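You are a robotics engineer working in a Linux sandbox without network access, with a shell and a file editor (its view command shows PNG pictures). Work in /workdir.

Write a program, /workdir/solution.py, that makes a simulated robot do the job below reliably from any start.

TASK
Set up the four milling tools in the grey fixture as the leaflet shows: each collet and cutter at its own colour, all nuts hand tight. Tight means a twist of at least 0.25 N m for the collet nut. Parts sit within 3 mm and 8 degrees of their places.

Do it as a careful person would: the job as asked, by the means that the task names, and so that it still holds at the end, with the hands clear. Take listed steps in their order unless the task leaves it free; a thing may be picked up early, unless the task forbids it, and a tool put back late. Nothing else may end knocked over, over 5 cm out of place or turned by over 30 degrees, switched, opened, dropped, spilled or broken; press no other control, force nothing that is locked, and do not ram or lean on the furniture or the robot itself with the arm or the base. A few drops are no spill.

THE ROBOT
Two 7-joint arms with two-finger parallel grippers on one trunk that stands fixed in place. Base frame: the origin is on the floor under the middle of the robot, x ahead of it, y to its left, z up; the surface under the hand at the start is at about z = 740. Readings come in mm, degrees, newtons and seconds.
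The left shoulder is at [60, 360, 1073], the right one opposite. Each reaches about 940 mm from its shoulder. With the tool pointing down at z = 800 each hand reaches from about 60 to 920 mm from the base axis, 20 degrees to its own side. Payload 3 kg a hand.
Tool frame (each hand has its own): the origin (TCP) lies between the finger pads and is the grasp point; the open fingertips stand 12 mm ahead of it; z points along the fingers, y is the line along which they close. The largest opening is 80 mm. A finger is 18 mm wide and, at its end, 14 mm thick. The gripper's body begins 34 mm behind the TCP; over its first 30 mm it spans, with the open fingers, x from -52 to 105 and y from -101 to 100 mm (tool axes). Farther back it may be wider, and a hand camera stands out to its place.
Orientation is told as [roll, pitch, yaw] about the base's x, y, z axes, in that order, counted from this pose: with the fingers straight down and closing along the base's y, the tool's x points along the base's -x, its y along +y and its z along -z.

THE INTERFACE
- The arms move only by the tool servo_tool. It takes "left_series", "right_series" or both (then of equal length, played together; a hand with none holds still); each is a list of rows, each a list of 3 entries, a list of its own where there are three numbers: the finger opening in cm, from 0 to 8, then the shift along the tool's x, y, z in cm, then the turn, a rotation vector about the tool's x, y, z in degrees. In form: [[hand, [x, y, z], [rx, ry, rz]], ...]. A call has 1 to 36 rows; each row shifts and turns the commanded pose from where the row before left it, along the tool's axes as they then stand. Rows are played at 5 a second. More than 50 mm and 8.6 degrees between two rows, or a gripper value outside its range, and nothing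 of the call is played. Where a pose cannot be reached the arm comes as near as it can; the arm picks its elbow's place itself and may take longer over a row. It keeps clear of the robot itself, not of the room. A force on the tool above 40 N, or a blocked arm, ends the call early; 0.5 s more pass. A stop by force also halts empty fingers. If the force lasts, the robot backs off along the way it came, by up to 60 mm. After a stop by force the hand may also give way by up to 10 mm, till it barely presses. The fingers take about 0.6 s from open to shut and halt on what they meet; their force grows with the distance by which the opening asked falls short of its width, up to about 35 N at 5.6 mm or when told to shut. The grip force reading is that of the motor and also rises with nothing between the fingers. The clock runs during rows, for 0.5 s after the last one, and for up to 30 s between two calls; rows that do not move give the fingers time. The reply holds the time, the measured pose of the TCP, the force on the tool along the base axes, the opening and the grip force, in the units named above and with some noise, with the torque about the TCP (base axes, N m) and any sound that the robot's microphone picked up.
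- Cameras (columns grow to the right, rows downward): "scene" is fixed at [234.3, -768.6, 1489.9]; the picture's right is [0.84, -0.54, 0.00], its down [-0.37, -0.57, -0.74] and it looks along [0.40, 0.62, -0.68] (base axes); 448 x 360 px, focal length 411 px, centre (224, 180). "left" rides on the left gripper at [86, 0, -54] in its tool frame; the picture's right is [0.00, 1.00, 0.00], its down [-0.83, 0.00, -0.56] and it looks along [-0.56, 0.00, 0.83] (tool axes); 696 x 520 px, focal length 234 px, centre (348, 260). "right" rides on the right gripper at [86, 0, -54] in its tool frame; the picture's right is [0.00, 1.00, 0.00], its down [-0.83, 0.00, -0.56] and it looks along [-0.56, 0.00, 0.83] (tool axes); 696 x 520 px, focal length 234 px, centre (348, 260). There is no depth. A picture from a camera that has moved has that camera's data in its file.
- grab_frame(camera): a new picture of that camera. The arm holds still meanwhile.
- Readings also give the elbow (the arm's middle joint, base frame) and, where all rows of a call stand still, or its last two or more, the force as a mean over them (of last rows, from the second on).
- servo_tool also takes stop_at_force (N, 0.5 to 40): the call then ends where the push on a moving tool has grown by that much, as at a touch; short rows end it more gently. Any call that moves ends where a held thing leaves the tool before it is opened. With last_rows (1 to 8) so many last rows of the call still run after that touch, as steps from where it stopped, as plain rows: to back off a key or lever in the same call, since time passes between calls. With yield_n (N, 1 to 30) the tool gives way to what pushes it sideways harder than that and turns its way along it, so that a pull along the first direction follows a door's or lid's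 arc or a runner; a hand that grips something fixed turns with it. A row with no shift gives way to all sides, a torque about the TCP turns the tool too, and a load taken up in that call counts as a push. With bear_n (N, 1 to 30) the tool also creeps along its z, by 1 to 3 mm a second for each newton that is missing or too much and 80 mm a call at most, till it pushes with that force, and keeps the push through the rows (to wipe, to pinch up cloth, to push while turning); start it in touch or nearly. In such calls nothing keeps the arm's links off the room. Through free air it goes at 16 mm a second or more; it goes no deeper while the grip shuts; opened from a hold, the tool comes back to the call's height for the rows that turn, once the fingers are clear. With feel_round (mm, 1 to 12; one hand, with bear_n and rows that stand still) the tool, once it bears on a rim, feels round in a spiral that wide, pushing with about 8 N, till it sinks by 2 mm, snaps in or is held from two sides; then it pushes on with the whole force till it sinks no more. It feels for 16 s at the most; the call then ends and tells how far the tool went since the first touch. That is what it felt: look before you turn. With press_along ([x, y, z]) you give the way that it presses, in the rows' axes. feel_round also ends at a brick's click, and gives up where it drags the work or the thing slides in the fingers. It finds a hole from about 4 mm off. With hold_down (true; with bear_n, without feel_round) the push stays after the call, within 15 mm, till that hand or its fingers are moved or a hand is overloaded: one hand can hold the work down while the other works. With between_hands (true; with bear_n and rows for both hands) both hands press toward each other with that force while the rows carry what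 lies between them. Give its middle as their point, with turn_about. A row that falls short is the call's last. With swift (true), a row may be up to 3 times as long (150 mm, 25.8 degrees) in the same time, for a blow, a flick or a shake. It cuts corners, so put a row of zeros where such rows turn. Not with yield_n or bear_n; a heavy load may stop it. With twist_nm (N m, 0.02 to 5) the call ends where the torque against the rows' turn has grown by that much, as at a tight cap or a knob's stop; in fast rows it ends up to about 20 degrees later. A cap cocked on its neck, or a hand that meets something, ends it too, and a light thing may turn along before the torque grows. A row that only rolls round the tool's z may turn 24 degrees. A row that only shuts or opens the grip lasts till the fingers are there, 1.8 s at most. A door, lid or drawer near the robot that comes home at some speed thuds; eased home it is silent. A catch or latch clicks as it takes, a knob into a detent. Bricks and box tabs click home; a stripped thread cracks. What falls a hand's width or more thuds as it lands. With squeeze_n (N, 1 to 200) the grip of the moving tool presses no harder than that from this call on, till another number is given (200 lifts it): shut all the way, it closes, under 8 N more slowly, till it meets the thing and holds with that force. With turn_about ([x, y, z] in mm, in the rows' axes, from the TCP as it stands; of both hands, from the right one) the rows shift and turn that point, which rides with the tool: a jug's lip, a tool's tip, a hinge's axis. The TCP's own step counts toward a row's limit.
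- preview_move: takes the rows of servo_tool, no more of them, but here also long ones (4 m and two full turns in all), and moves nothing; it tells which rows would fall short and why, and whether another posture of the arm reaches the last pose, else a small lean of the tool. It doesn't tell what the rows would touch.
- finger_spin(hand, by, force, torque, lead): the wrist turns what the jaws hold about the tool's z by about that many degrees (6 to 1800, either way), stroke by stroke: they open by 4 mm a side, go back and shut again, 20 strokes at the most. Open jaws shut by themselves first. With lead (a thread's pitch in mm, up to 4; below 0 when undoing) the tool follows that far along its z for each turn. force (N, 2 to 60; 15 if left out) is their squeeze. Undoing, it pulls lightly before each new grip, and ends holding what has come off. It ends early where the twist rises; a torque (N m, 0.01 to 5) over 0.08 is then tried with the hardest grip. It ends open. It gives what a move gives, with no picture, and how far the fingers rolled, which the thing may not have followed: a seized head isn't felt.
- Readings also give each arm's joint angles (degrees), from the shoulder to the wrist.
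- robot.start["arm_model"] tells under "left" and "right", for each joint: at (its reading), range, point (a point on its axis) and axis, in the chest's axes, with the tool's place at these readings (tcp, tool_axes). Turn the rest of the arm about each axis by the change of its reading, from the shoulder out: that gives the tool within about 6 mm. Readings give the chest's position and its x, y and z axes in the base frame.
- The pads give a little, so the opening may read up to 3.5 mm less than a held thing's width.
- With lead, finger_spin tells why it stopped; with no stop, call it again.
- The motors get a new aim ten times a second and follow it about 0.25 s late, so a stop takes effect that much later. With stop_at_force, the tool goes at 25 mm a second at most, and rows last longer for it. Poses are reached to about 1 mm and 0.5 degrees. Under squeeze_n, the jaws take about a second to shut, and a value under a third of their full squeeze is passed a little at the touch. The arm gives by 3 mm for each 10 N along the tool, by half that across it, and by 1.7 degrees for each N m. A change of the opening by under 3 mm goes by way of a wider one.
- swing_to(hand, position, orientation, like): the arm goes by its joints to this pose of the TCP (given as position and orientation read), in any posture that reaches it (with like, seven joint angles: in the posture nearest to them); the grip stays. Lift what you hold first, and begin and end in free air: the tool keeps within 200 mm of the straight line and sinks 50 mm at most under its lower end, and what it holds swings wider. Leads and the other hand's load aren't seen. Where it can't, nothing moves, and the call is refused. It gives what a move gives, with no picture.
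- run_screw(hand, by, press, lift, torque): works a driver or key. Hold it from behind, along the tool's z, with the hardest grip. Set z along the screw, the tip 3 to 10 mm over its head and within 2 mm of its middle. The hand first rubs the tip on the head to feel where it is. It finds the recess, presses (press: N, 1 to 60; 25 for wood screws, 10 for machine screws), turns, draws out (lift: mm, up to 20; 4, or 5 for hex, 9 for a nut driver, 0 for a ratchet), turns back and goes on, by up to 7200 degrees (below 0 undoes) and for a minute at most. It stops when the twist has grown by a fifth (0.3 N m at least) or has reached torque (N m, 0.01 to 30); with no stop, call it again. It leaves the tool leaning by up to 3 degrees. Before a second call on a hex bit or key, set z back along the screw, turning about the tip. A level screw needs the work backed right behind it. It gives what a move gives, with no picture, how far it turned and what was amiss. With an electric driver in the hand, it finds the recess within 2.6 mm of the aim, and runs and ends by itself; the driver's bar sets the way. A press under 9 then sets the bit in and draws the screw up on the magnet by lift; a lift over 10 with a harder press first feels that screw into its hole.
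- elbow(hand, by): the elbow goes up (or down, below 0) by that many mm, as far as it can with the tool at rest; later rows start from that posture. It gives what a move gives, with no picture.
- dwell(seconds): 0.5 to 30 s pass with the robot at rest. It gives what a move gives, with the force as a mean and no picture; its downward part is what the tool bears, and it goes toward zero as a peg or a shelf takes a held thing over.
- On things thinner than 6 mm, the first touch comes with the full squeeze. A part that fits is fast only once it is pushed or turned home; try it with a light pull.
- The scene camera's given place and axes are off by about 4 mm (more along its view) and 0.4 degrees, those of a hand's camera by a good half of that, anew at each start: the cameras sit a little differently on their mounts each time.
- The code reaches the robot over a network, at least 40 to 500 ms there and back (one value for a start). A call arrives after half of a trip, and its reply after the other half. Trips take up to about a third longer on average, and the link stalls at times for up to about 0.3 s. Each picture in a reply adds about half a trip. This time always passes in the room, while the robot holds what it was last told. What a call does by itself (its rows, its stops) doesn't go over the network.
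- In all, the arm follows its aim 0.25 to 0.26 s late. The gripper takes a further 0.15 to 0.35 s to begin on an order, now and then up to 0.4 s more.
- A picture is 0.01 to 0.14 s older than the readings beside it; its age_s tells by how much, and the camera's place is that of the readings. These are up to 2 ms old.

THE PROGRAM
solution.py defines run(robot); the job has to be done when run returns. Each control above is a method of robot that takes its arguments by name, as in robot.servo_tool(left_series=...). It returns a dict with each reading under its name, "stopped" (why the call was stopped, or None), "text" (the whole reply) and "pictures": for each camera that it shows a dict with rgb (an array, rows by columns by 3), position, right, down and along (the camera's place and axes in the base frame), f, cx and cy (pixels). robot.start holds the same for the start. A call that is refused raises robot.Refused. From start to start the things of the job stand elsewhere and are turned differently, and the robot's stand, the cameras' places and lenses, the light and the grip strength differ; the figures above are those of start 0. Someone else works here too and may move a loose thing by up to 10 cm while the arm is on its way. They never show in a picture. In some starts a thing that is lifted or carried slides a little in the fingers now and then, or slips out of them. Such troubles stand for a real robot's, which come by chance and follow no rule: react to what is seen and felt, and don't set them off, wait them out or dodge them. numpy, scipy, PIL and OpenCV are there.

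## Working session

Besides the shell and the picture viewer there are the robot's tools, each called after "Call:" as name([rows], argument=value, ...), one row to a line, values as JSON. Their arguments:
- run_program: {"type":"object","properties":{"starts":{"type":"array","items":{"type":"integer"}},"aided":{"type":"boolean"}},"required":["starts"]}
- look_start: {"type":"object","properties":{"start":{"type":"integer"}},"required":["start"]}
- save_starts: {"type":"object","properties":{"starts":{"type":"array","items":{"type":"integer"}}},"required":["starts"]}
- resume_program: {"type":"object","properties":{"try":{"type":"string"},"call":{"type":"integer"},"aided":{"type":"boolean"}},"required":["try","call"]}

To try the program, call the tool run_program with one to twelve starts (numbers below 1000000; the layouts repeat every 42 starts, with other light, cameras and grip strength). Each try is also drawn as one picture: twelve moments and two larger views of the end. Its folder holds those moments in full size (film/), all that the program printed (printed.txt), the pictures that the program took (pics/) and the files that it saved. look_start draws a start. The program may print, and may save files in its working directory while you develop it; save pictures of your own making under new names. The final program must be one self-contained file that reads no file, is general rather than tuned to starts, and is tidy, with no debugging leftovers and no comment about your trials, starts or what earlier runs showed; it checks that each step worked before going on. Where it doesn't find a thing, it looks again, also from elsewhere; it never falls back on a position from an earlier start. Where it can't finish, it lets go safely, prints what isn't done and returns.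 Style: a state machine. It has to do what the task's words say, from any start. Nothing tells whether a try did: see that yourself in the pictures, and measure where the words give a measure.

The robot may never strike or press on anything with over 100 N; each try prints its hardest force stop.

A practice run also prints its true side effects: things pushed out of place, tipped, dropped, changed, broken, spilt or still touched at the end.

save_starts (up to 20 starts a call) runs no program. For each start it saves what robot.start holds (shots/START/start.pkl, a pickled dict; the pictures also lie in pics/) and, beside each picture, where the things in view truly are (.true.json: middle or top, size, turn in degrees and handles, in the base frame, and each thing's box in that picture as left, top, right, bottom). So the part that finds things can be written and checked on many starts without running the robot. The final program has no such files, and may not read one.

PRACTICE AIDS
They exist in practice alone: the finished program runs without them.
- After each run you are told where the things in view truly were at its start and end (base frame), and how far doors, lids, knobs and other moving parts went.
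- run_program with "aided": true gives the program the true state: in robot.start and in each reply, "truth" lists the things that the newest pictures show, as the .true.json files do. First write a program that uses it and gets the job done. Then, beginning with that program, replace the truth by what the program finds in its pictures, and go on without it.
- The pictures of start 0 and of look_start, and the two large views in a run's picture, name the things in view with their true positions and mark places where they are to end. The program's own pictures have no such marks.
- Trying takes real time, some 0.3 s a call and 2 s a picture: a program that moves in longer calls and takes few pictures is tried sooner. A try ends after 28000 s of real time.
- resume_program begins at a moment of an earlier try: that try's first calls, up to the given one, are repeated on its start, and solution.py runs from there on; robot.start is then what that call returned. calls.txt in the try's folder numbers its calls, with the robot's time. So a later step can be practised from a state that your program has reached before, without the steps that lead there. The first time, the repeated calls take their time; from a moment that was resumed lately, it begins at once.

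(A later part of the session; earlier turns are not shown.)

```bash
cd /workdir; cat src/c_arm.py src/d_vision.py
```

```text
# ---------------------------------------------------------------- arms

class Linkage:
    """The kinematics of one arm, for many postures at a time."""

    REST = np.array([0.0, 20.0, 0.0, 100.0, 0.0, 60.0, -45.0])
    HOME = np.array([0.0, -5.0, 0.0, 115.0, 0.0, 70.0, 0.0])
    STIFFNESS = np.array([0.1, 0.1, 1.0, 0.0, 0.4, 0.1, 0.05])
    STRAIGHT_ELBOW = 35.0
    LEVER = 300.0

    def __init__(self, model, chest):
        self.zero = np.array(model["at"])
        self.low, self.high = (np.array(model["range"]) + [7, -7]).T
        self.low[3] = self.STRAIGHT_ELBOW
        self.points = np.array(model["point"]) + chest
        self.lines = unit(model["axis"])
        self.tcp = np.array(model["tcp"]) + chest
        self.axes = Rotation.from_matrix(np.array(model["tool_axes"]).T).as_matrix()

    def forward(self, q):
        """The TCP, the tool's axes, and each joint's point and direction."""
        angle = np.radians(q - self.zero)[:, :, None, None]
        turn, shift = np.tile(np.eye(3), (len(q), 1, 1)), np.zeros((len(q), 3))
        points, lines = [], []
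        for j, (point, line) in enumerate(zip(self.points, self.lines)):
            points.append(turn @ point + shift)
            lines.append(turn @ line)
            k = np.cross(np.eye(3), line)
            turn = turn @ (np.eye(3) + np.sin(angle[:, j]) * k + (1 - np.cos(angle[:, j])) * (k @ k))
            shift = points[-1] - turn @ point
        return turn @ self.tcp + shift, turn @ self.axes, np.stack(points, 1), np.stack(lines, 1)

    def pose(self, posture):
        return tuple(column[0] for column in self.forward(posture[None])[:2])

    def solve(self, place, axes, q, rounds, relax=0):
        """Postures for the poses, starting from q, and which of them get there."""
        for i in range(rounds):
            tcp, now, points, lines = self.forward(q)
            error = np.hstack([(place - tcp) / self.LEVER, np.radians(turn_between(now, axes))])
            jac = np.concatenate([np.cross(lines, tcp[:, None] - points) / self.LEVER, lines], axis=2)
            pull = np.radians(self.REST - q) * self.STIFFNESS * (0.3 if i < relax else 0.0)
            step = pull
            for _ in range(2):
                wanted = error - np.einsum("nji,nj->ni", jac, pull)
                gram = np.einsum("nji,njk->nik", jac, jac) + 1e-3 * np.eye(6)
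                step = pull + (jac @ np.linalg.solve(gram, wanted[..., None]))[..., 0]
                stuck = ((q <= self.low) & (step < 0)) | ((q >= self.high) & (step > 0))
                jac, pull = jac * ~stuck[..., None], pull * ~stuck
            step = np.degrees(step)
            step /= np.maximum(1, np.abs(step).max(axis=1, keepdims=True) / 25)
            q = np.clip(q + step, self.low, self.high)
        tcp, now = self.forward(q)[:2]
        near = np.linalg.norm(place - tcp, axis=1) < 0.7
        return q, near & (np.linalg.norm(turn_between(now, axes), axis=1) < 0.3)

    def postures(self, place, axes):
        """An easy posture for each pose, and which of the poses can be reached."""
        seeds = np.tile(self.REST, (len(place), 1))
        reach = place - self.points[0]
        seeds[:, 0] = np.degrees(np.arctan2(reach[:, 1], reach[:, 0])) * np.sign(self.lines[0, 2])
        best, gap = seeds.copy(), np.full(len(place), np.inf)
        for roll in np.linspace(self.low[6], self.high[6], 9):
            seeds[:, 6] = roll
            off = np.linalg.norm(turn_between(self.forward(seeds)[1], axes), axis=1)
            best[off < gap], gap = seeds[off < gap], np.minimum(off, gap)
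        return self.solve(place, axes, best, 26, relax=16)

    def strain(self, q):
        """How awkward postures are: near the joints' ends, or with the elbow swung out."""
        room = np.minimum(q - self.low, self.high - q)
        return (np.maximum(0, 1 - room / 20) ** 2).sum(axis=1) * 2 + (q[:, 2] / 50) ** 2


class Arm:
    """One arm with its gripper and camera."""

    PARK = np.array([-45.0, -10.0, 0.0, 125.0, 0.0, 65.0, -45.0])
    STOPS = {"stop_at_force", "twist_nm", "feel_round", "torque"}

    def __init__(self, robot, side):
        self.robot, self.side = robot, side
        self.reply = robot.start
        self.linkage = Linkage(robot.start["arm_model"][side], np.array(robot.start["chest position"]))
        self.opening = min(80.0, self.reading("gripper_width"))
        self.mount_error = np.zeros(6)

    def reading(self, name):
        return np.array(self.reply[f"{self.side}_{name}"], float)

    @property
    def place(self):
        return self.reading("position")

    @property
    def axes(self):
        return Rotation.from_euler("xyz", self.reading("orientation"), degrees=True).as_matrix() @ FINGERS_DOWN

    @property
    def posture(self):
        return self.reading("joint angles")

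    @property
    def width(self):
        return float(self.reading("gripper_width"))

    def call(self, control, **arguments):
        """Use one of the robot's controls; returns why it was stopped, if a stop was asked for."""
        try:
            self.reply = getattr(self.robot, control)(**arguments)
        except self.robot.Refused as refusal:
            raise Setback(f"{control} was refused: {refusal}") from refusal
        if self.reply["stopped"] and not self.STOPS & arguments.keys():
            raise Setback(f"the {self.side} arm was stopped: {self.reply['stopped']}")
        return self.reply["stopped"]

    def play(self, steps, **options):
        """Play (shift, turn) steps along the tool's axes."""
        rows = [[float(self.opening) / 10, [float(v) / 10 for v in shift], [float(v) for v in turn]]
                for shift, turn in steps]
        for i in range(0, len(rows), 36):
            stopped = self.call("servo_tool", **{f"{self.side}_series": rows[i:i + 36]}, **options)
            if stopped:
                return stopped
        return None

    def hold_still(self, rows=1, **options):
        return self.play([(np.zeros(3), np.zeros(3))] * rows, **options)

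    def set_fingers(self, opening):
        self.opening = min(80.0, opening)
        self.hold_still()

    def glide(self, place, axes=None, step=30.0, **options):
        """Move the tool along a straight line, by so many mm a row."""
        start = self.axes
        shift = place - self.place
        turn = np.zeros(3) if axes is None else start.T @ turn_between(start, axes)
        n = int(max(1, np.ceil(np.linalg.norm(shift) / step), np.ceil(np.linalg.norm(turn) / 8)))
        return self.play([((start @ turned(turn * i / n)).T @ shift / n, turn / n) for i in range(n)], **options)

    def rise(self, by):
        self.glide(self.place + UP * by, step=15)

    def settle(self, place, axes, within=0.5):
        """Go to a pose close by, and take out what is left of the error."""
        for _ in range(4):
            if np.linalg.norm(place - self.place) < within and np.linalg.norm(turn_between(self.axes, axes)) < 0.6:
                return
            self.glide(place, axes, step=15)
        if np.linalg.norm(place - self.place) > 3:
            raise Setback(f"the {self.side} arm falls short")

    def swing(self, q):
        """Go to a posture by the joints, in legs short enough to keep near the straight way."""
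        start = self.posture
        legs = int(np.ceil(np.abs((q - start) * [1, 1, 1, 1, 1, 1, 0.4]).max() / 60))
        for i in range(1, legs + 1):
            via = start + (q - start) * i / legs
            place, axes = self.linkage.pose(via)
            angles = Rotation.from_matrix(axes @ FINGERS_DOWN).as_euler("xyz", degrees=True)
            self.call("swing_to", hand=self.side, position=place.tolist(), orientation=angles.tolist(),
                      like=via.tolist())

    def shoot(self):
        self.hold_still()
        return Shot(self, self.robot.grab_frame(camera=self.side)["pictures"][self.side])


# ---------------------------------------------------------------- pictures

BENCH_TINT = np.array([-0.21, -0.13])
THERE, LIKELY, SURE = 0.3, 0.47, 0.6

# Log red/green and log blue/green against the bench's, and how far off they may be.
TINTS = {Look.RED: (1.0, 0.05, 0.45), Look.YELLOW: (0.43, -0.95, 0.42), Look.GREEN: (-0.45, -0.35, 0.33),
         Look.BLUE: (0.0, 0.6, 0.28), Look.GOLD: (0.54, -0.95, 0.45), Look.WOOD: (0.42, -0.28, 0.19),
         Look.PAPER: (0.25, 0.07, 0.1), Look.BENCH: (0.0, 0.0, 0.09), Look.STEEL: (0.2, 0.1, 0.13),
         Look.BLACK: (0.12, 0.1, 0.25), Look.GREY: (0.2, 0.14, 0.2)}
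# Log brightness against the bench's at which a look fades out, and at which it is full.
SHADES = {Look.PAPER: (0.0, 0.3), Look.BENCH: (-1.3, -0.8), Look.STEEL: (-1.0, -0.4), Look.BLACK: (-0.1, -0.9),
          Look.GREY: (-1.4, -0.6)}


def looks_of(rgb):
    """How much each pixel has of each look, from 0 to 255."""
    light = np.log(cv2.GaussianBlur(rgb, (0, 0), 0.6) + 4)
    tint, shade = light[..., ::2] - light[..., 1:2], light.mean(axis=2)
    bench, level = BENCH_TINT, np.median(shade)
    for width in (0.11, 0.08, 0.06):
        alike = np.linalg.norm(tint[::4, ::4] - bench, axis=2) < width
        if alike.sum() > 200:
            bench, level = np.median(tint[::4, ::4][alike], axis=0), np.median(shade[::4, ::4][alike])
    red, blue, shade = tint[..., 0] - float(bench[0]), tint[..., 1] - float(bench[1]), shade - float(level)
    looks = np.full((*shade.shape, len(Look)), 255, np.uint8)
    for look, (r, b, width) in TINTS.items():
        match = 255 / (1 + (((red - r) ** 2 + (blue - b) ** 2) / width ** 2) ** 3)
        if look in SHADES:
            none, full = SHADES[look]
            match *= np.clip((shade - none) / (full - none), 0, 1)
        looks[..., look] = match
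    looks[..., Look.NOT_WOOD] = 255 - looks[..., Look.WOOD]
    return looks


class Shot:
    """A picture from a hand's camera."""

    GRIPPER_ROW = 446

    def __init__(self, arm, picture):
        self.arm, self.tool = arm, (arm.place, arm.axes)
        self.given_eye = np.array(picture["position"], float)
        self.given_axes = np.array([picture[name] for name in ("right", "down", "along")], float)
        self.focal, self.middle = float(picture["f"]), np.array([picture["cx"], picture["cy"]]) - 0.5
        rgb = picture["rgb"].astype(np.float32)
        self.tones, self.looks = np.sqrt(rgb * (120 / rgb.mean()) + 4) * 22, looks_of(rgb)
        self.fingers = [arm.place + half @ arm.axes.T
                        for piece in FINGER for half in np.split(fingers(arm.width, [piece]), 2)]
        self.cover, self.backdrop = np.zeros(rgb.shape[:2], np.float32), np.zeros(rgb.shape[:2], np.uint8)
        self.aim()
        self.hide_behind([])

    def aim(self):
        """Take in what is known of how the camera really sits on its mount."""
        self.eye = self.given_eye + self.arm.mount_error[:3] @ self.given_axes
        self.axes = turned(self.arm.mount_error[3:]).T @ self.given_axes

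    def project(self, points):
        seen = (points - self.eye) @ self.axes.T
        return self.middle + self.focal * seen[..., :2] / np.maximum(seen[..., 2:], 10), seen[..., 2]

    def hide_behind(self, solids):
        """Note for each pixel which known solid shows there, and the height under which it blocks the view."""
        pieces = []
        for solid in solids:
            rings = np.linspace(*solid.ends(), int(solid.half_length // 6) + 2)
            pieces += [(np.vstack(pair), solid.look) for pair in zip(rings, rings[1:])]
        self.cover[:], self.backdrop[:] = 0, Look.BENCH
        for corners, look in sorted(pieces, key=lambda piece: piece[0][:, 2].max()):
            pixels, depth = self.project(corners)
            if depth.max() > 10:
                hull = cv2.convexHull(np.round(pixels).astype(np.int32))
                cv2.fillConvexPoly(self.cover, hull, corners[:, 2].max())
                cv2.fillConvexPoly(self.backdrop, hull, int(look))
        for finger in self.fingers:
            hull = cv2.convexHull(np.round(self.project(finger)[0]).astype(np.int32))
            cv2.fillConvexPoly(self.cover, hull, np.inf)
            cv2.polylines(self.cover, [hull], True, np.inf, 9)
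        self.cover[self.GRIPPER_ROW:] = self.cover[:3] = self.cover[:, :3] = self.cover[:, -3:] = np.inf

    def locate(self, points):
        """The points' rows and columns, and which of them are in view."""
        pixels, depth = self.project(points)
        rows = np.clip(pixels[..., 1] + 0.5, 0, self.cover.shape[0] - 1).astype(int)
        columns = np.clip(pixels[..., 0] + 0.5, 0, self.cover.shape[1] - 1).astype(int)
        return rows, columns, (depth > 20) & (self.cover[rows, columns] < points[..., 2] + 1)

    def evidence(self, points, looks):
        """How much more the points show their looks than the backdrop's (0 to 1), and which are in view."""
        rows, columns, seen = self.locate(points)
        own = self.looks[rows, columns, looks] + 15.0
        return own / (own + self.looks[rows, columns, self.backdrop[rows, columns]] + 40.0), seen

    def compare(self, body, reach):
        """A body's edge points in view, how many pixels across the edge a shift of each makes, and
        the picture's slope across it, at half pixels to either side."""
        edges = body.shape.outline((self.eye - body.origin) @ body.axes)
        edges = edges[self.locate(body.at(edges[:, :3]))[2]]
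        if len(edges) < 8:
            return np.zeros((0, 3)), np.zeros((0, 3)), np.zeros((0, 4 * reach + 1))
        points = body.at(edges[:, :3])
        pixels, depth = self.project(points)
        along = unit(self.project(points + 0.1 * edges[:, 3:] @ body.axes.T)[0] - pixels)
        normals = along[:, ::-1] * [1, -1]
        outward = np.sum(normals * (pixels - self.middle), axis=1) / self.focal
        rates = np.column_stack([normals, -outward]) @ self.axes * (self.focal / depth)[:, None]
        spots = pixels[:, None] + np.arange(-reach - 0.5, reach + 0.6, 0.5)[:, None] * normals[:, None]
        tones = sum(cv2.remap(self.tones, (spots + aside * along[:, None]).astype(np.float32), None, cv2.INTER_CUBIC)
                    for aside in (-1, 0, 1)) / 3
        change = tones[:, 2:] - tones[:, :-2]
        return points, rates, np.linalg.norm(3 * change - 2 * change.mean(axis=2, keepdims=True), axis=2)


def nearest_edges(slopes):
    """For each run of slopes the way to its best edge, in pixels, and how clear that edge is."""
    before, here, after = slopes[:, :-2], slopes[:, 1:-1], slopes[:, 2:]
    steps = (np.arange(here.shape[1]) - here.shape[1] // 2) / 2
    peaks = np.where((here >= after) & (here > before), here, 0)
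    best = np.arange(len(slopes)), (np.sqrt(peaks) * np.exp(-0.5 * (steps / steps[-1]) ** 2)).argmax(axis=1)
    bend = np.minimum(before[best] - 2 * here[best] + after[best], -1e-3)
    between = np.clip((before[best] - after[best]) / bend / 4, -0.25, 0.25)
    return steps[best[1]] + between, np.clip((peaks[best] - 4) / 12, 0, 1)


def edge_table(body, shots, reach, arms=()):
    """For a body's edge points in all shots: how they move with its pose and the arms' mounts, and the slopes."""
    rows, slopes = [np.zeros((0, 6 + 6 * len(arms)))], [np.zeros((0, 4 * reach + 1))]
    for shot in shots:
        points, rates, slope = shot.compare(body, reach)
        pose = np.hstack([rates, np.radians(np.cross(points - body.origin, rates))])
        mount = -np.hstack([rates @ shot.axes.T, np.radians(np.cross(points - shot.eye, rates)) @ shot.axes.T])
        rows.append(np.hstack([pose] + [mount * (arm is shot.arm) for arm in arms]))
        slopes.append(slope)
    return np.vstack(rows), np.vstack(slopes)


def likeness(shape, origins, axes, shots):
    """For many poses of a shape, how well the pictures show its surfaces there, from 0 to 1."""
    points = origins[:, None] + shape.skin[:, :3] @ np.swapaxes(axes, 1, 2)
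    normals = shape.skin[:, 3:6] @ np.swapaxes(axes, 1, 2)
    looks = shape.skin[:, 6].astype(int)
    found, weight = np.zeros(points.shape[:2]), np.zeros(points.shape[:2])
    for shot in shots:
        evidence, seen = shot.evidence(points, looks)
        facing = np.maximum(np.sum(normals * unit(shot.eye - origins)[:, None], axis=2), 0) * seen
        found, weight = found + facing * evidence, weight + facing
    groups = looks[:, None] == np.unique(looks)
    return np.exp(np.log((found @ groups + 0.2) / (weight @ groups + 0.5)).mean(axis=1))


def shots_of(place, shots, most):
    """The nearest shots that have the place in their picture."""
    def shows(shot):
        pixel, depth = shot.project(place)
        return depth > 20 and -20 < pixel[0] < shot.cover.shape[1] + 20 and -20 < pixel[1] < shot.GRIPPER_ROW

    return sorted(filter(shows, shots), key=lambda shot: np.linalg.norm(shot.eye - place))[:most]


def doubt(shift, turn, axes=np.eye(3)):
    """How firmly a pose is believed, given the doubt along and about the axes."""
    frame = np.kron(np.eye(2), axes)
    return frame @ np.diag(np.r_[np.broadcast_to(shift, 3), np.broadcast_to(turn, 3)] ** -2.0) @ frame.T


def fit(body, shots, firmness, reaches=(4, 3, 2, 2), arms=()):
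    """The body moved so that its edges meet the pictures'; the arms' camera mounts are fitted with it."""
    start = body
    prior = np.kron(np.eye(1 + len(arms)), doubt(3.0, 0.4))
    prior[:6, :6] = firmness
    for reach in reaches:
        rows, slopes = edge_table(body, shots, reach, arms)
        gaps, clear = nearest_edges(slopes)
        gone = np.concatenate([body.origin - start.origin, turn_between(start.axes, body.axes)]
                              + [arm.mount_error for arm in arms])
        step = np.zeros(len(prior))
        for width in reach * np.array([0.5, 0.5, 0.25, 0.25, 0.25]):
            weighted = rows.T * (clear / (1 + ((gaps - rows @ step) / width) ** 2))
            step = np.linalg.solve(weighted @ rows + prior, weighted @ gaps - prior @ gone)
        body = replace(body, origin=body.origin + step[:3], axes=turned(step[3:6]) @ body.axes)
        for arm, change in zip(arms, step[6:].reshape(-1, 6)):
            arm.mount_error = arm.mount_error + change
        for shot in shots:
            shot.aim()
    gaps, clear = nearest_edges(edge_table(body, shots, 3)[1])
    met = np.sum(clear * np.exp(-gaps ** 2)) / (len(gaps) + 20)
    return replace(body, grade=float(met * likeness(body.shape, body.origin[None], body.axes[None], shots)[0]) ** 0.5)


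def grope(body, shots, shift, turn, axes=np.eye(3)):
    """The pose near the body's, by so much along and about the axes, that the pictures bear out best."""
    chance = np.random.default_rng(0)
    for scale, reach in ((1.0, 16), (0.7, 12), (0.45, 9), (0.3, 7)):
        rows, slopes = edge_table(body, shots, reach)
        edges = ndimage.gaussian_filter1d(np.minimum(slopes, 30), 4 * scale, axis=1)
        edges -= edges.mean(axis=1, keepdims=True)

        def edge_scores(steps):
            spots = np.clip(2 * (rows @ steps.T + reach) + 0.5, 0, 4 * reach).astype(int)
            return np.take_along_axis(edges, spots, axis=1).sum(axis=0) / (len(edges) + 20)

        steps = chance.normal(size=(400, 6)) * scale
        steps = np.hstack([steps[:, :3] * shift @ axes.T, steps[:, 3:] * turn @ axes.T])
        steps[0] = 0
        scores = edge_scores(steps)
        steps, scores = steps[np.argsort(-scores)[:60]], np.sort(scores)[:-61:-1]
        origins, turns = body.origin + steps[:, :3], turned(steps[:, 3:]) @ body.axes
        best = (np.log(likeness(body.shape, origins, turns, shots)) + scores / 20).argmax()
        body = replace(body, origin=origins[best], axes=turns[best])
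    return body


def spots(look, radius, places, shots, most):
    """Where on a sheet of places (4 mm apart) the pictures agree best on a blot of that look."""
    found, weight = np.zeros(places.shape[:2]), np.full(places.shape[:2], 0.5)
    for shot in shots:
        evidence, seen = shot.evidence(places, look)
        found, weight = found + seen * evidence, weight + seen
    blot = ndimage.gaussian_filter((found / weight) ** 4, radius / 8)
    result = []
    while len(result) < most and blot.max() > 0.01:
        result.append(places[np.unravel_index(blot.argmax(), blot.shape)])
        blot[np.linalg.norm(places - result[-1], axis=2) < 16 + radius / 2] = 0
    return result


def floor_under(places, furniture):
    """The height of what would bear a thing at these places."""
    floor = np.full(places.shape[:-1], TABLE)
    for body in furniture:
        slab = body.solids[0]
        if slab.axes[2, 2] > 0.99:
            over = (np.abs((places - slab.centre) @ slab.axes)[..., :2] < slab.size).all(axis=-1)
            floor[over] = slab.centre[2] + slab.half_length
    return floor


def guesses(shape, shots, furniture, area, most):
    """Resting poses at which the pictures may show the shape, the likeliest first."""
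    xs, ys = (np.arange(low, high, 4.0) for low, high in area)
    sheet = grid(xs, ys, [0]).reshape(len(xs), len(ys), 3)
    mark, look, radius = shape.mark
    floor = floor_under(sheet, furniture)
    holes = np.where(floor > TABLE + 15, TABLE + HOLE_FLOOR, floor)
    result = []
    for tilt, height in shape.rests:
        yaws = [0] if isinstance(shape, Lathe) and tilt in (0, 180) else np.arange(0, 360, 12)
        axes = turned(np.outer(yaws, UP)) @ turned([0, tilt, 0])
        steps = np.arange(-1, 2) * radius / 3 if len(yaws) > 1 else np.arange(-4, 5) * 3
        shifts = grid(steps, steps, [0])
        places = sheet + UP * ((floor if tilt else holes) + height + (axes[0] @ mark)[2])[..., None]
        for spot in spots(look, radius, places, shots, most):
            origins = ((spot - axes @ mark)[:, None] + shifts).reshape(-1, 3)
            turns = axes.repeat(len(shifts), axis=0)
            scores = likeness(shape, origins, turns, shots_of(spot, shots, 10))
            result.append(Body(shape, origins[scores.argmax()], turns[scores.argmax()], scores.max()))
    return sorted(result, key=lambda body: -body.grade)


FLAT = doubt((20, 20, 0.01), (0.01, 0.01, 10))


def find_furniture(shape, shots, area):
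    """The best match for a thing that stands flat on the bench, if there is a good one."""
    matches = [fit(grope(guess, shots, np.array([12, 12, 0]), 4 * UP), shots, FLAT, (8, 6, 4, 3, 2))
               for guess in guesses(shape, shots, [], area, 10 if shape is FIXTURE else 50)[:4]]
    return max((match for match in matches if match.grade > LIKELY), key=lambda match: match.grade, default=None)


def sharpen(body, shots):
    """A loose part's pose as exactly as the shots give it."""
    if abs(body.axis[2]) > 0.99:
        body = grope(body, shots, np.array([3, 3, 0]), 0)
        return fit(body, shots, doubt((10, 10, 0.1), 0.1))
    return fit(grope(body, shots, np.array([5, 5, 2]), 8), shots, doubt(5, 10))


def collides(body, others, share=0.5):
    """Whether the core of a part is where something else is."""
    core = np.array([solid.centre for solid in body.solids])
    radii = np.array([min(solid.size) for solid in body.solids])
    in_hole = body.axis[2] > 0.99
    solids = solids_of(other for other in others if not (in_hole and other.shape in FURNITURE[:2]))
    return bool(np.any(np.minimum(distance(solids, core, 30), core[:, 2] - TABLE) < radii * share))


def find_parts(wanted, shots, known, area, least):
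    """Parts of the wanted shapes (with how many of each), apart from the known bodies."""
    furniture = [body for body in known if not isinstance(body.shape, Lathe)]
    for shot in shots:
        shot.hide_behind(solids_of(known))
    matches = []
    for shape, count in wanted.items():
        sure, tries = [], 0
        for guess in guesses(shape, shots, furniture, area, 4 + 4 * count):
            if guess.grade < 0.4 or len(sure) == count or tries == 4 + 4 * count:
                break
            if not collides(guess, known, -0.5) and not collides(guess, sure):
                matches.append(sharpen(guess, shots_of(guess.origin, shots, 10)))
                tries += 1
                if matches[-1].grade > SURE and not collides(matches[-1], known + sure):
                    sure.append(matches[-1])
    found = []
    for body in sorted(matches, key=lambda match: -match.grade):
        taken = sum(other.shape is body.shape for other in found)
        if body.grade > least and taken < wanted[body.shape] and not collides(body, known + found):
            found.append(body)
    return found
```

```bash
cd /workdir; cat src/e_plan.py; sed -n 1,250p src/f_job.py
```

```text
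# ---------------------------------------------------------------- planning

HOVER = 70.0
MOST_LEAN = 61.0
NARROW, WIDE = 7.0, 16.0        # how much wider than a part the fingers open
CAMERA = np.array([86.0, 0.0, -54.0])
FOREARM = np.array([[0, 0], [0, 70], [80, 60], [160, 50], [220, 0], [300, 0]])   # from the wrist: up it, and aside
YAWS = np.arange(0, 360, 10)


@dataclass
class Poses:
    """Poses of the tool to choose from, each with the width of what it grips, its kind of hold and its cost."""
    places: np.ndarray
    axes: np.ndarray
    widths: np.ndarray
    holds: np.ndarray
    costs: np.ndarray
    openings: np.ndarray = None
    postures: np.ndarray = None

    def __len__(self):
        return len(self.costs)

    def __getitem__(self, which):
        return Poses(*(None if column is None else column[which] for column in vars(self).values()))

    def charged(self, costs):
        """The poses that are still possible with these costs added, the cheapest first."""
        costs = self.costs + costs
        return replace(self, costs=costs)[np.argsort(costs)[:np.isfinite(costs).sum()]]

    def under(self, budget):
        return self[self.costs < budget]

    def from_above(self):
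        """The poses with the fingers pointing down enough, and closing level enough."""
        lean, askew = angle_between(self.axes[:, :, 2], -UP), np.abs(angle_between(self.axes[:, :, 1], UP) - 90)
        return self.charged(np.where((lean < MOST_LEAN) & (askew < 41), (lean / 45) ** 2 + (askew / 15) ** 2, np.inf))

    def carry(self, points):
        return self.places[:, None] + points @ np.swapaxes(self.axes, 1, 2)

    @property
    def least(self):
        return self.costs.min(initial=np.inf)


def crowding(gap, need, easy):
    """The cost of a gap: endless under what is needed, and fading as it widens."""
    return np.where(gap < need, np.inf, 5 * np.exp((need - np.maximum(gap, need)) / easy))


def swept_gap(solids, points, cap):
    """For each set of points, the least gap to the solids on the way straight up."""
    gap = np.full(len(points), float(cap))
    for rise in (0, 12, 30, 55):
        free = gap > 0
        gap[free] = np.minimum(gap[free], distance(solids, points[free] + UP * rise, cap).min(axis=1))
    return gap


def arm_gap(linkage, postures, solids):
    """The least gap round the wrist and the forearm, taken as a cluster of balls."""
    _, axes, joints, lines = linkage.forward(postures)
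    up_the_arm = lines[:, 4] * np.sign(np.sum(lines[:, 4] * (joints[:, 3] - joints[:, 5]), axis=1, keepdims=True))
    forearm = joints[:, 5:6] + FOREARM @ np.stack([up_the_arm, lines[:, 5]], axis=1)
    balls = np.concatenate([forearm, joints[:, 6:] - [[80], [125]] * axes[:, None, :, 2]], axis=1)
    return np.minimum(distance(solids, balls, 110), balls[..., 2] - TABLE).min(axis=1) - 56


def with_room(poses, solids):
    """The poses at which the hand has room, each with the opening that suits it."""
    low = poses.carry(fingers(poses.widths + WIDE))[..., 2].min(axis=1) - TABLE
    poses = poses.charged(crowding(low, 2, 1))
    narrow, wide = (crowding(swept_gap(solids, poses.carry(fingers(poses.widths + slack)), 12), 1.5, 2.5)
                    for slack in (NARROW, WIDE))
    poses.openings = poses.widths + np.where(narrow + 0.6 < wide, NARROW, WIDE)
    poses = poses.charged(np.minimum(narrow + 0.6, wide))
    hand = poses.carry(HAND)
    return poses.charged(crowding(np.minimum(swept_gap(solids, hand, 30), hand[..., 2].min(axis=1) - TABLE), 4, 6))


def in_reach(arm, poses, solids):
    """The poses that the arm reaches, also from above, each with its posture."""
    linkage = arm.linkage
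    poses = poses.charged(np.where(np.linalg.norm(poses.places - linkage.points[0], axis=1) < 990, 0, np.inf))
    if not len(poses):
        return poses
    poses.postures, reached = linkage.postures(poses.places, poses.axes)
    reached &= linkage.solve(poses.places + UP * HOVER, poses.axes, poses.postures, 8)[1]
    costs = linkage.strain(poses.postures) + crowding(arm_gap(linkage, poses.postures, solids), 8, 10)
    return poses.charged(np.where(reached, costs, np.inf))


@cache
def holds_of(shape):
    """The ways to hold a part, as poses in its own frame."""
    holds = []
    for (height, width, cost), slant, back in product(shape.grips, range(-150, 151, 10), (0, 4, 8)):
        axes = tool_axes(0, slant)
        tcp = UP * height - axes[:, 2] * back
        pads = distance(shape.solids, tcp + fingers(width) @ axes.T, 5)
        hand = distance(shape.solids, tcp + HAND @ axes.T, 10)
        if pads.min() > -1.2 and hand.min() > 5 and (back == 0 or abs(slant) > 35):
            holds.append((tcp, axes, width, len(holds), cost + back / 4))
    for (height, width, radius), roll in product(shape.pinches, (-90, 90)):
        axes = tool_axes(0, 90) @ turned(UP * roll)
        holds.append((UP * height - axes[:, 2] * radius, axes, width, len(holds), 4.0))
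    return Poses(*map(np.array, zip(*holds)))


def picks_of(part, solids):
    """The poses at which there is room to take a part, dearer where it is hidden from the camera above."""
    holds = holds_of(part.shape)
    poses = holds[np.tile(holds.holds, len(YAWS))]
    spins = (axes_along(part.axis) @ turned(np.outer(YAWS, UP))).repeat(len(holds), axis=0)
    poses.places, poses.axes = part.origin + np.einsum("nij,nj->ni", spins, poses.places), spins @ poses.axes
    poses = with_room(poses.from_above(), solids)
    poses = poses.charged(np.where(swept_gap(part.solids, poses.carry(fingers(poses.openings)), 3) > 1, 0, np.inf))
    eyes = poses.carry(CAMERA[None]) + UP * HOVER
    marks = part.at(np.outer([part.shape.foot / 2, part.shape.top], UP))
    sight = np.linspace(marks + 0 * eyes, eyes, 16, axis=2)[:, :, 2:]
    return poses.charged(2.0 * (distance(solids, sight, 5).min(axis=2) < 0).mean(axis=1))


def tilting(axis, tilt):
    """The least turn that brings an axis to this angle from the vertical."""
    return turned(unit(np.cross(UP, axis) + [1e-9, 0, 0]) * (tilt - angle_between(axis, UP)))


def drops_of(arm, held, width, target, solids, budget=np.inf):
    """The poses at which the arm can bring a held part (given in the tool's frame) to a target."""
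    axes = turned(np.outer(YAWS, UP)) @ tilting(FINGERS_DOWN @ held.axis, target.tilt) @ FINGERS_DOWN
    zeros = np.zeros(len(YAWS))
    poses = Poses(target.origin - axes @ held.origin, axes, width + zeros, zeros, target.cost + zeros)
    return in_reach(arm, with_room(poses.from_above().under(budget), solids).under(budget), solids)


def route(arm, goal, solids, load):
    """The postures that lead from above the tool to above the goal, as low as is clear for the hand and its load."""
    linkage = arm.linkage
    points = np.vstack([HAND, fingers(max(arm.width, arm.opening)), load])
    for middle in ([], [linkage.HOME]):
        ends = np.array([arm.posture, goal])
        places, axes = linkage.forward(ends)[:2]
        for level in np.arange(places[:, 2].min(), 1200, 25):
            ends, reached = linkage.solve(np.maximum(places, [-np.inf, -np.inf, level]), axes, ends, 6)
            stops = [ends[0], *middle, ends[1]]
            way = np.vstack([np.linspace(a, b, int(np.abs(b - a).max() / 3) + 2) for a, b in zip(stops, stops[1:])])
            tcps, turns = linkage.forward(way)[:2]
            swept = tcps[:, None] + points @ np.swapaxes(turns, 1, 2)
            if (reached.all() and swept[..., 2].min() > TABLE + 90 and distance(solids, swept, 25).min() > 20
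                    and arm_gap(linkage, way, solids).min() > 20):
                return stops
    raise Setback("there is no clear way for the arm")


# ---------------------------------------------------------------- the job

class State(Enum):
    """Each state is run by the method of Job that it names."""
    SURVEY = "survey"
    CHOOSE = "choose"
    PICK = "pick"
    PUT_DOWN = "put_down"
    INSERT = "insert"
    CHECK = "check"
    SEAT = "seat"
    TIGHTEN = "tighten"
    RECOVER = "recover"
    FINISH = "finish"
    DONE = None


@dataclass
class Step:
    """A step of the leaflet. Heights are those of the part's origin above the bench."""
    shapes: dict                 # by the station's colour
    mouth: float                 # where its foot meets the top of what is there
    caught: float                # lower than this it is safely in
    seated: float
    touch: float                 # the push that counts as a touch, in N
    fasten: State = None


STEPS = (Step(dict.fromkeys(COLOURS, HOLDER), 146, 92, 74, 8, State.SEAT),
         Step(COLLETS, 149, 135, 125, 3),
         Step(CUTTERS, 177, 155, 143, 3),
         Step(dict.fromkeys(COLOURS, NUT), 192, 143, 134, 3, State.TIGHTEN))
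TIGHT = 0.4                      # N m
PITCH = 1.5

# Where each hand takes its pictures (x, y, z, yaw, lean): first round, and second round if something is missing.
VIEWS = ({"left": [(550, 340, 1000, 0, 15), (790, 340, 1000, 0, 0), (790, 110, 1000, 0, 0), (550, 110, 1000, 0, 15),
                   (680, 20, 960, 70, 10), (680, 20, 960, -70, 10), (720, 20, 960, 180, 10)],
          "right": [(550, -350, 1000, 0, 15), (550, -580, 1000, 0, 15), (790, -580, 1000, 0, 0),
                    (790, -350, 1000, 0, 0), (790, -120, 1000, 0, 0), (550, -120, 1000, 0, 15),
                    (680, -200, 960, -70, 10), (680, -200, 960, 70, 10), (720, -200, 960, 180, 10)]},
         {"left": [(430, 0, 970, 0, 15), (430, 230, 970, 0, 15), (660, 460, 970, -60, 10), (720, 240, 970, 180, 10),
                   (680, 200, 970, 70, 10)],
          "right": [(430, -230, 970, 0, 15), (430, -470, 970, 0, 15), (660, -660, 970, 60, 10),
                    (720, -430, 970, 180, 10), (680, -400, 970, -70, 10)]})


@dataclass(eq=False)
class Station:
    """A socket of the fixture, with the parts that are in it."""
    colour: Look
    foot: np.ndarray
    parts: list = field(default_factory=list)
    done: int = 0                # how many of them are checked and fast
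    tries: int = 0               # with the part at hand

    def seated(self, step):
        return Body(step.shapes[self.colour], self.foot + UP * step.seated, np.eye(3))


@dataclass
class Target:
    """Where a part is to go: into a station, or onto the bench."""
    origin: np.ndarray
    tilt: float = 0.0
    cost: float = 0.0
    station: Station = None


@dataclass
class Move:
    cost: float = np.inf
    part: Body = None
    arm: Arm = None
    pick: Poses = None
    target: Target = None

    def __bool__(self):
        return self.part is not None


class Bench:
    """What is known of the things on the bench, and what is best done next."""

    def __init__(self, arms):
        self.arms = arms
        self.fixture = None
        self.furniture = {}
        self.stations, self.loose = [], []
        self.within_reach = set()
        self.failed_picks = []

    def bodies(self, *without):
        fixed = [self.fixture] if self.fixture else []
        stacked = [part for station in self.stations for part in station.parts]
        return [body for body in fixed + list(self.furniture.values()) + stacked + self.loose if body not in without]

    def solids(self, *without):
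        return solids_of(self.bodies(*without))

    @property
    def stage(self):
        return min(station.done for station in self.stations)

    def wanted(self, stage):
        """The shapes that a stage still needs, and how many of each."""
        return Counter(STEPS[stage].shapes[station.colour] for station in self.stations if len(station.parts) <= stage)

    def find_fixture(self, shots):
        fixture = find_furniture(FIXTURE, shots, ((300, 950), (-700, 600)))
        if fixture:
            for shot in shots:
                shot.hide_behind(fixture.solids)
            self.fixture = fit(fixture, shots, FLAT, (8, 6, 4, 3, 2, 2), self.arms)
            self.stations = [Station(colour, self.fixture.at([0, y, 0])) for colour, y in SOCKETS.items()]

    def find_things(self, shots):
        """Find all that can move anew; returns whether nothing is missing."""
        if not self.fixture:
            self.find_fixture(shots)
        if not self.fixture:
            return False
        area = BENCH + self.fixture.origin[:2, None]
        self.loose, earlier, self.furniture = [], self.furniture, {}
        for shape in FURNITURE:
            for shot in shots:
                shot.hide_behind(self.solids())
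            body = find_furniture(shape, shots, area)
            if body:
                self.furniture[shape] = body
        complete = len(self.furniture) == len(FURNITURE)
        self.furniture = earlier | self.furniture
        for stage in (0, 3, 1, 2):
            found = find_parts(self.wanted(stage), shots, self.bodies(), area, LIKELY)
            complete &= len(found) == self.wanted(stage).total()
            self.loose += found
        return complete

    def review(self, body, shot, shift, turn, axes=np.eye(3), known=None, before=()):
        """A body's pose from a close shot, doubted by so much along and about the axes."""
        shot.hide_behind(self.solids(known or body) + solids_of(before))
        shift, turn = np.array(shift, float), np.array(turn, float)
        return fit(grope(body, [shot], shift, turn, axes), [shot], doubt(shift, turn, axes))

    def sockets_for(self, part, arm):
        """The station that wants this part and is nearest to the arm's side."""
        step = STEPS[self.stage]
        free = [station for station in self.stations
                if len(station.parts) == self.stage and step.shapes[station.colour] is part.shape]
        station = min(free, key=lambda station: np.linalg.norm(station.foot - arm.linkage.points[0]))
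        return [Target(station.foot + UP * (step.caught - 2), station=station)]

    def spots_for(self, part, arm):
        """Free places on the bench, handy for both arms, with the ways that the part may rest there."""
        near = self.fixture.origin[0] + BENCH[0, 0] + 90
        spots = grid(np.arange(max(near, 380), 640, 20), np.arange(-300, 301, 20), [TABLE])
        side = np.sign(arm.linkage.points[0, 1])
        costs = np.linalg.norm(spots[:, :2] - [470, 30 * side], axis=1) / 10 - distance(self.solids(part), spots, 110)
        now = 0 if part.shape.stands else angle_between(part.axis, UP)
        return [Target(spots[costs.argmin()] + UP * height, tilt, abs(tilt - now) / 12)
                for tilt, height in part.shape.rests if tilt < 180 and (tilt or part.shape.stands)]

    def picks(self, part, solids):
        """The ways to take a part, dearer where a like one has failed."""
        picks = picks_of(part, solids)
        for failed in self.failed_picks:
            apart = np.linalg.norm(picks.places - failed.places, axis=1) / 30
            apart = np.hypot(apart, angle_between(picks.axes[:, :, 2], failed.axes[:, 2]) / 25)
            along = np.sum(picks.axes[:, :, 1] * failed.axes[:, 1], axis=1) ** 2
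            picks = picks.charged(4 * along * np.exp(-apart ** 2))
        return picks

    def best_move(self, parts, targets_for, arm_out):
        """The cheapest way to take one of the parts to one of its targets."""
        best = Move()
        for part in parts:
            solids = self.solids(part)
            with_space = self.picks(part, solids)
            for arm in self.arms:
                picks = in_reach(arm, with_space.charged(float(arm is not arm_out)).under(best.cost), solids)
                targets = targets_for(part, arm)
                for i, target in product(sorted(np.unique(picks.holds, return_index=True)[1]), targets):
                    pick = picks[i]
                    if pick.costs + target.cost < best.cost:
                        held = part.within(pick.places, pick.axes)
                        drops = drops_of(arm, held, pick.widths, target, solids, best.cost - pick.costs)
                        if pick.costs + drops.least < best.cost:
                            best = Move(pick.costs + drops.least, part, arm, pick, target)
        return best

    def pick_cost(self, part, bodies):
        solids = solids_of(bodies)
        picks = picks_of(part, solids)
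        return min(in_reach(arm, picks, solids).least for arm in self.arms)

    def stranded(self):
        """Parts of later stages that will be hard to get at once the tools stand in the way."""
        result = []
        for stage in range(self.stage + 1, len(STEPS)):
            tools = [station.seated(step) for station in self.stations for step in STEPS[:stage + 1]]
            for part in self.loose:
                if part.shape in self.wanted(stage) and part not in self.within_reach:
                    if self.pick_cost(part, [self.fixture, *self.furniture.values(), *tools]) < 6:
                        self.within_reach.add(part)
                    else:
                        result.append(part)
        return result

    def in_the_way(self, parts):
        """The loose parts without which one of these could be taken."""
        return [other for part, other in product(parts, self.loose)
                if other is not part and np.linalg.norm(other.origin - part.origin) < 200
                and np.isfinite(self.pick_cost(part, self.bodies(part, other)))]

    def next_move(self, arm_out):
        """Bring a stranded part forward while that is easy; else fit a part; else move one, or what blocks it."""
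        due = [part for part in self.loose if part.shape in self.wanted(self.stage)]
        early = self.best_move(self.stranded(), self.spots_for, arm_out)
        if early.cost < 6:
            return early
        direct = self.best_move(due, self.sockets_for, arm_out)
        if direct.cost < 10:
            return direct
        aside = self.best_move(due, self.spots_for, arm_out)
        if aside.cost + 6 < direct.cost:
            return aside
        return direct or self.best_move(self.in_the_way(due), self.spots_for, arm_out)


class Job:
    """The state machine."""

    MOST_SETBACKS = 14
    MOST_MOVES = 45

    def __init__(self, robot):
        self.arms = [Arm(robot, side) for side in ("left", "right")]
        self.bench = Bench(self.arms)
        self.arm = self.arms[0]      # the arm at work
        self.move = Move()
        self.station = None          # the station at work
        self.held = None             # the part in the hand, in the tool's frame
        self.setbacks = self.moves = 0

    def run(self):
        state = State.SURVEY
        while state is not State.DONE:
            try:
                state = getattr(self, state.value)()
            except Setback as setback:
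```

```bash
cd /workdir; sed -n 250,540p src/f_job.py
```

```text
            except Setback as setback:
                print(f"Setback in {state.value}: {setback}")
                self.setbacks += 1
                state = State.FINISH if self.setbacks > self.MOST_SETBACKS + 2 else State.RECOVER

    # -------- moving

    def travel(self, arm, posture, place=None, axes=None):
        """Take an arm to a posture, or to a pose straight above it, over all that is known."""
        if place is None:
            place, axes = arm.linkage.pose(posture)
        load = self.held.at(self.held.shape.hull) if self.held and arm is self.arm else np.zeros((0, 3))
        goal = arm.linkage.solve(place[None], axes[None], posture[None], 8)[0][0]
        start, *stops = route(arm, goal, self.bench.solids(), load)
        climb = arm.linkage.pose(start)[0][2] - arm.place[2]
        if climb > 3:
            arm.glide(arm.place + UP * climb)
        for stop in stops:
            arm.swing(stop)
        if np.linalg.norm(place - arm.place) > 3:
            arm.glide(place, axes, step=20)

    def park(self, arm):
        if np.abs(arm.posture - Arm.PARK).max() > 15:
            self.travel(arm, Arm.PARK)

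    def use(self, arm):
        for other in self.arms:
            if other is not arm:
                self.park(other)
        self.arm = arm

    def hover(self, pose, rise=HOVER):
        self.travel(self.arm, pose.postures, pose.places + UP * rise, pose.axes)

    def drop_pose(self, target):
        drops = drops_of(self.arm, self.held, self.move.pick.widths, target, self.bench.solids())
        if not len(drops):
            raise Setback(f"there is no way to set the {self.held.shape.name} down")
        return drops.charged(np.abs(drops.postures - self.arm.posture).max(axis=1) / 200)[0]

    def grips(self, width):
        return -5 < self.arm.width - width < 3

    def check_hold(self):
        if not self.grips(self.move.pick.widths):
            raise Setback(f"the {self.move.part.shape.name} is not in the hand")

    def let_go(self, opening):
        self.arm.set_fingers(opening)
        self.held = None
        self.arm.rise(HOVER)

    def go_above(self, height, width, roll):
        """Bring a hand, fingers straight down, over this height at the station; roll is its last joint from the middle."""
        handle, target = Body(NUT, np.zeros(3), FINGERS_DOWN), Target(self.station.foot + UP * height)
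        choices = {}
        for arm in self.arms:
            poses = drops_of(arm, handle, width, target, self.bench.solids(*self.station.parts))
            if len(poses):
                off = np.abs(poses.postures[:, 6] - arm.linkage.REST[6] - roll)
                choices[arm] = poses.charged(off / 10 + 2 * (arm is not self.arm))[0]
        if not choices:
            raise Setback(f"the {self.station.colour.name.lower()} socket can't be reached from above")
        self.use(min(choices, key=lambda arm: choices[arm].costs))
        self.hover(choices[self.arm], 55)
        return choices[self.arm]

    def grip_from_above(self, height, width, roll):
        pose, name = self.go_above(height, width, roll), self.station.parts[-1].shape.name
        self.arm.set_fingers(width + WIDE)
        if self.arm.glide(pose.places, pose.axes, step=5, stop_at_force=6):
            raise Setback(f"the hand touched something beside the {name}")
        self.arm.settle(pose.places, pose.axes)
        self.arm.set_fingers(0)
        if not self.grips(width):
            raise Setback(f"the {name} is not between the fingers")

    # -------- the states

    def survey(self):
        """Find the things from above; if any is missing, look from other places as well."""
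        shots = []
        for views in VIEWS:
            for arm in sorted(self.arms, key=lambda arm: arm is not self.arm):
                self.use(arm)
                arm.set_fingers(80)
                table = np.array(views[arm.side], float)
                postures, reached = arm.linkage.postures(table[:, :3], tool_axes(table[:, 3], table[:, 4]))
                for posture in postures[reached]:
                    self.travel(arm, posture)
                    shots.append(arm.shoot())
            if self.bench.find_things(shots):
                break
        if not self.bench.fixture:
            raise Setback("the fixture is not to be seen")
        return State.CHOOSE

    def choose(self):
        if self.bench.stage == len(STEPS) or self.moves == self.MOST_MOVES:
            return State.FINISH
        for self.station in self.bench.stations:
            if len(self.station.parts) > self.station.done:
                return STEPS[self.station.done].fasten or State.CHECK
        self.move = self.bench.next_move(self.arm)
        if not self.move:
            raise Setback("no part that is due can be found and reached")
        self.moves, self.station = self.moves + 1, self.move.target.station
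        return State.PICK

    def pick(self):
        """Make sure from close by that the part is still there, take it and lift it."""
        arm, planned, pick = self.move.arm, self.move.part, self.move.pick
        self.use(arm)
        self.hover(pick)
        upright = abs(planned.axis[2]) > 0.99
        part = self.bench.review(planned, arm.shoot(), (3, 3, 0.1 if upright else 0.5), 0.1 if upright else 2)
        if part.grade < THERE or np.linalg.norm(part.origin - planned.origin) > 6:
            raise Setback(f"the {part.shape.name} is no longer where it was")
        place = pick.places + part.origin - planned.origin
        arm.set_fingers(pick.openings)
        arm.settle(place + UP * 45, pick.axes, 1.2)
        self.bench.failed_picks.append(pick)
        if arm.glide(place, step=4, stop_at_force=6) and arm.place[2] > place[2] + 2:
            raise Setback(f"the hand touched something above the {part.shape.name}")
        arm.set_fingers(0)
        self.held = part.within(arm.place, arm.axes)
        self.held.origin[1] = planned.within(pick.places, pick.axes).origin[1]
        self.bench.loose.remove(planned)
        self.check_hold()
        arm.rise(HOVER)
        self.check_hold()
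        self.bench.failed_picks.pop()
        return State.INSERT if self.station else State.PUT_DOWN

    def look_at_hold(self, shot):
        """Learn how the part really sits in the fingers; returns it as it stands in the room."""
        arm = self.arm
        self.check_hold()
        part = self.bench.review(self.held.carried(arm.place, arm.axes), shot, (2, 0.3, 2), (0.3, 3, 0.3), arm.axes)
        if part.grade < THERE:
            raise Setback(f"the {part.shape.name} has shifted in the hand")
        self.held = part.within(arm.place, arm.axes)
        return part

    def lower_onto_bench(self, height, opening):
        """Lower the held part till it rests, at most to a little under this height, and let go."""
        arm = self.arm
        way = self.held.carried(arm.place, arm.axes).origin[2] - height
        arm.glide(arm.place - UP * (way + 1.5), step=3, stop_at_force=7 if self.held.shape is HOLDER else 3)
        part = self.held.carried(arm.place, arm.axes)
        self.let_go(opening)
        return part

    def put_down(self):
        """Set the part on a free spot, from where it can be taken better."""
        pose = self.drop_pose(self.move.target)
        self.hover(pose, 40)
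        self.check_hold()
        part = self.lower_onto_bench(self.move.target.origin[2], pose.openings)
        part = replace(part, origin=np.r_[part.origin[:2], self.move.target.origin[2]],
                       axes=tilting(part.axis, self.move.target.tilt) @ part.axes)
        shot = self.arm.shoot()
        shot.hide_behind(self.bench.solids())
        part = sharpen(part, [shot])
        self.bench.loose.append(part)
        return State.CHOOSE if part.grade > THERE else State.SURVEY

    def insert(self):
        """Line the part up over its station by sight, and lower it in by touch."""
        arm, station = self.arm, self.station
        step = STEPS[station.done]
        pose = self.drop_pose(self.move.target)
        self.hover(pose, step.mouth + 30 - step.caught)
        shot = arm.shoot()
        part = self.look_at_hold(shot)
        if station.parts:
            holder = self.bench.review(station.parts[0], shot, (1, 1, 0.1), 0.1, before=[part])
            station.foot[:2] = holder.origin[:2]
        axes = tilting(part.axis, 0) @ arm.axes
        foot = station.foot - axes @ self.held.origin
        arm.settle(foot + UP * (step.mouth + 4), axes)

        def height():
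            return arm.place[2] - foot[2]

        def lower():
            arm.glide(arm.place - UP * (height() - step.seated), step=2, stop_at_force=step.touch)
            self.check_hold()

        lower()
        if height() > step.caught:
            arm.hold_still(3, bear_n=8, feel_round=4, press_along=(-UP @ arm.axes).tolist())
            lower()
        if height() > step.caught:
            arm.rise(step.mouth + 30 - height())
            station.tries += 1
            if station.tries % 4 == 0:
                raise Setback(f"the {part.shape.name} does not go in")
            return State.INSERT
        self.let_go(pose.openings)
        station.parts.append(station.seated(step))
        station.tries = 0
        return step.fasten or State.CHECK

    def seat(self):
        """Turn the holder to and fro under a light push until its slots take the keys."""
        self.grip_from_above(126, 32, -100)
        arm, still = self.arm, (np.zeros(3), np.zeros(3))
        way, start = np.sign(arm.linkage.lines[6] @ arm.linkage.axes[:, 2]), arm.place[2]
        for sense in (1, 1, 1, -1, -1, -1):
            turns = [(np.zeros(3), UP * 2 * way * sense)] * 33
            if arm.play([still] * 3 + turns, bear_n=10, twist_nm=0.4) or arm.place[2] < start - 6:
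                break
        self.let_go(32 + WIDE)
        return State.CHECK

    def tighten(self):
        """Spin the nut down until the twist rises."""
        self.grip_from_above(155, 42, 0)
        arm = self.arm
        for _ in range(4):
            lead = PITCH if arm.place[2] > TABLE + 151 else 0.1
            stopped = arm.call("finger_spin", hand=arm.side, by=840, force=15, torque=TIGHT, lead=lead)
            if stopped:
                break
        self.let_go(42 + WIDE + NARROW)
        if "torque asked for" not in str(stopped):
            raise Setback("the nut does not come tight")
        return State.CHECK

    def check(self):
        """See that the station's newest part is upright and all the way down."""
        station = self.station
        step, part = STEPS[station.done], station.parts[-1]
        if station.tries or np.linalg.norm(self.arm.place[:2] - station.foot[:2]) > 30:
            self.go_above(155, 42, 70 * (-1) ** station.tries)
        seen = self.bench.review(part, self.arm.shoot(), (0.7, 0.7, 5), 1)
        if seen.grade > THERE and abs(seen.origin[2] - part.origin[2]) < 3:
            station.done, station.tries = station.done + 1, 0
            return State.CHOOSE
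        station.tries += 1
        if station.tries < 4:
            return step.fasten or State.CHECK
        if part.shape is NUT:
            return State.FINISH
        station.parts.pop()
        station.tries = 0
        self.bench.loose.append(seen)
        raise Setback(f"the {part.shape.name} is not seated")

    def recover(self):
        """Free the hand, and look at everything anew."""
        arm = self.arm
        if self.held and self.grips(self.move.pick.widths):
            arm.rise(20)
            part = self.held.carried(arm.place, arm.axes)
            targets = self.bench.spots_for(part, arm)
            solids = self.bench.solids()
            target = min(targets, key=lambda t: drops_of(arm, self.held, self.move.pick.widths, t, solids).least)
            self.move = replace(self.move, target=target)
            return State.PUT_DOWN
        self.let_go(arm.width + WIDE)
        return State.SURVEY if self.setbacks <= self.MOST_SETBACKS else State.FINISH

    def finish(self):
        """Let go, draw both arms back, and tell what is not done."""
        try:
            if self.held:
                self.lower_onto_bench(TABLE, self.arm.width + NARROW)
            for arm in self.arms:
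                self.park(arm)
        except Setback as setback:
            print(f"The arms are not drawn back: {setback}")
        if not self.bench.stations:
            print("Not done: nothing is set up, as the fixture was not found.")
        for station in self.bench.stations:
            missing = [step.shapes[station.colour].name for step in STEPS[station.done:]]
            if missing:
                print(f"Not done at the {station.colour.name.lower()} socket: {', '.join(missing)}.")
        return State.DONE


def run(robot):
    Job(robot).run()
```

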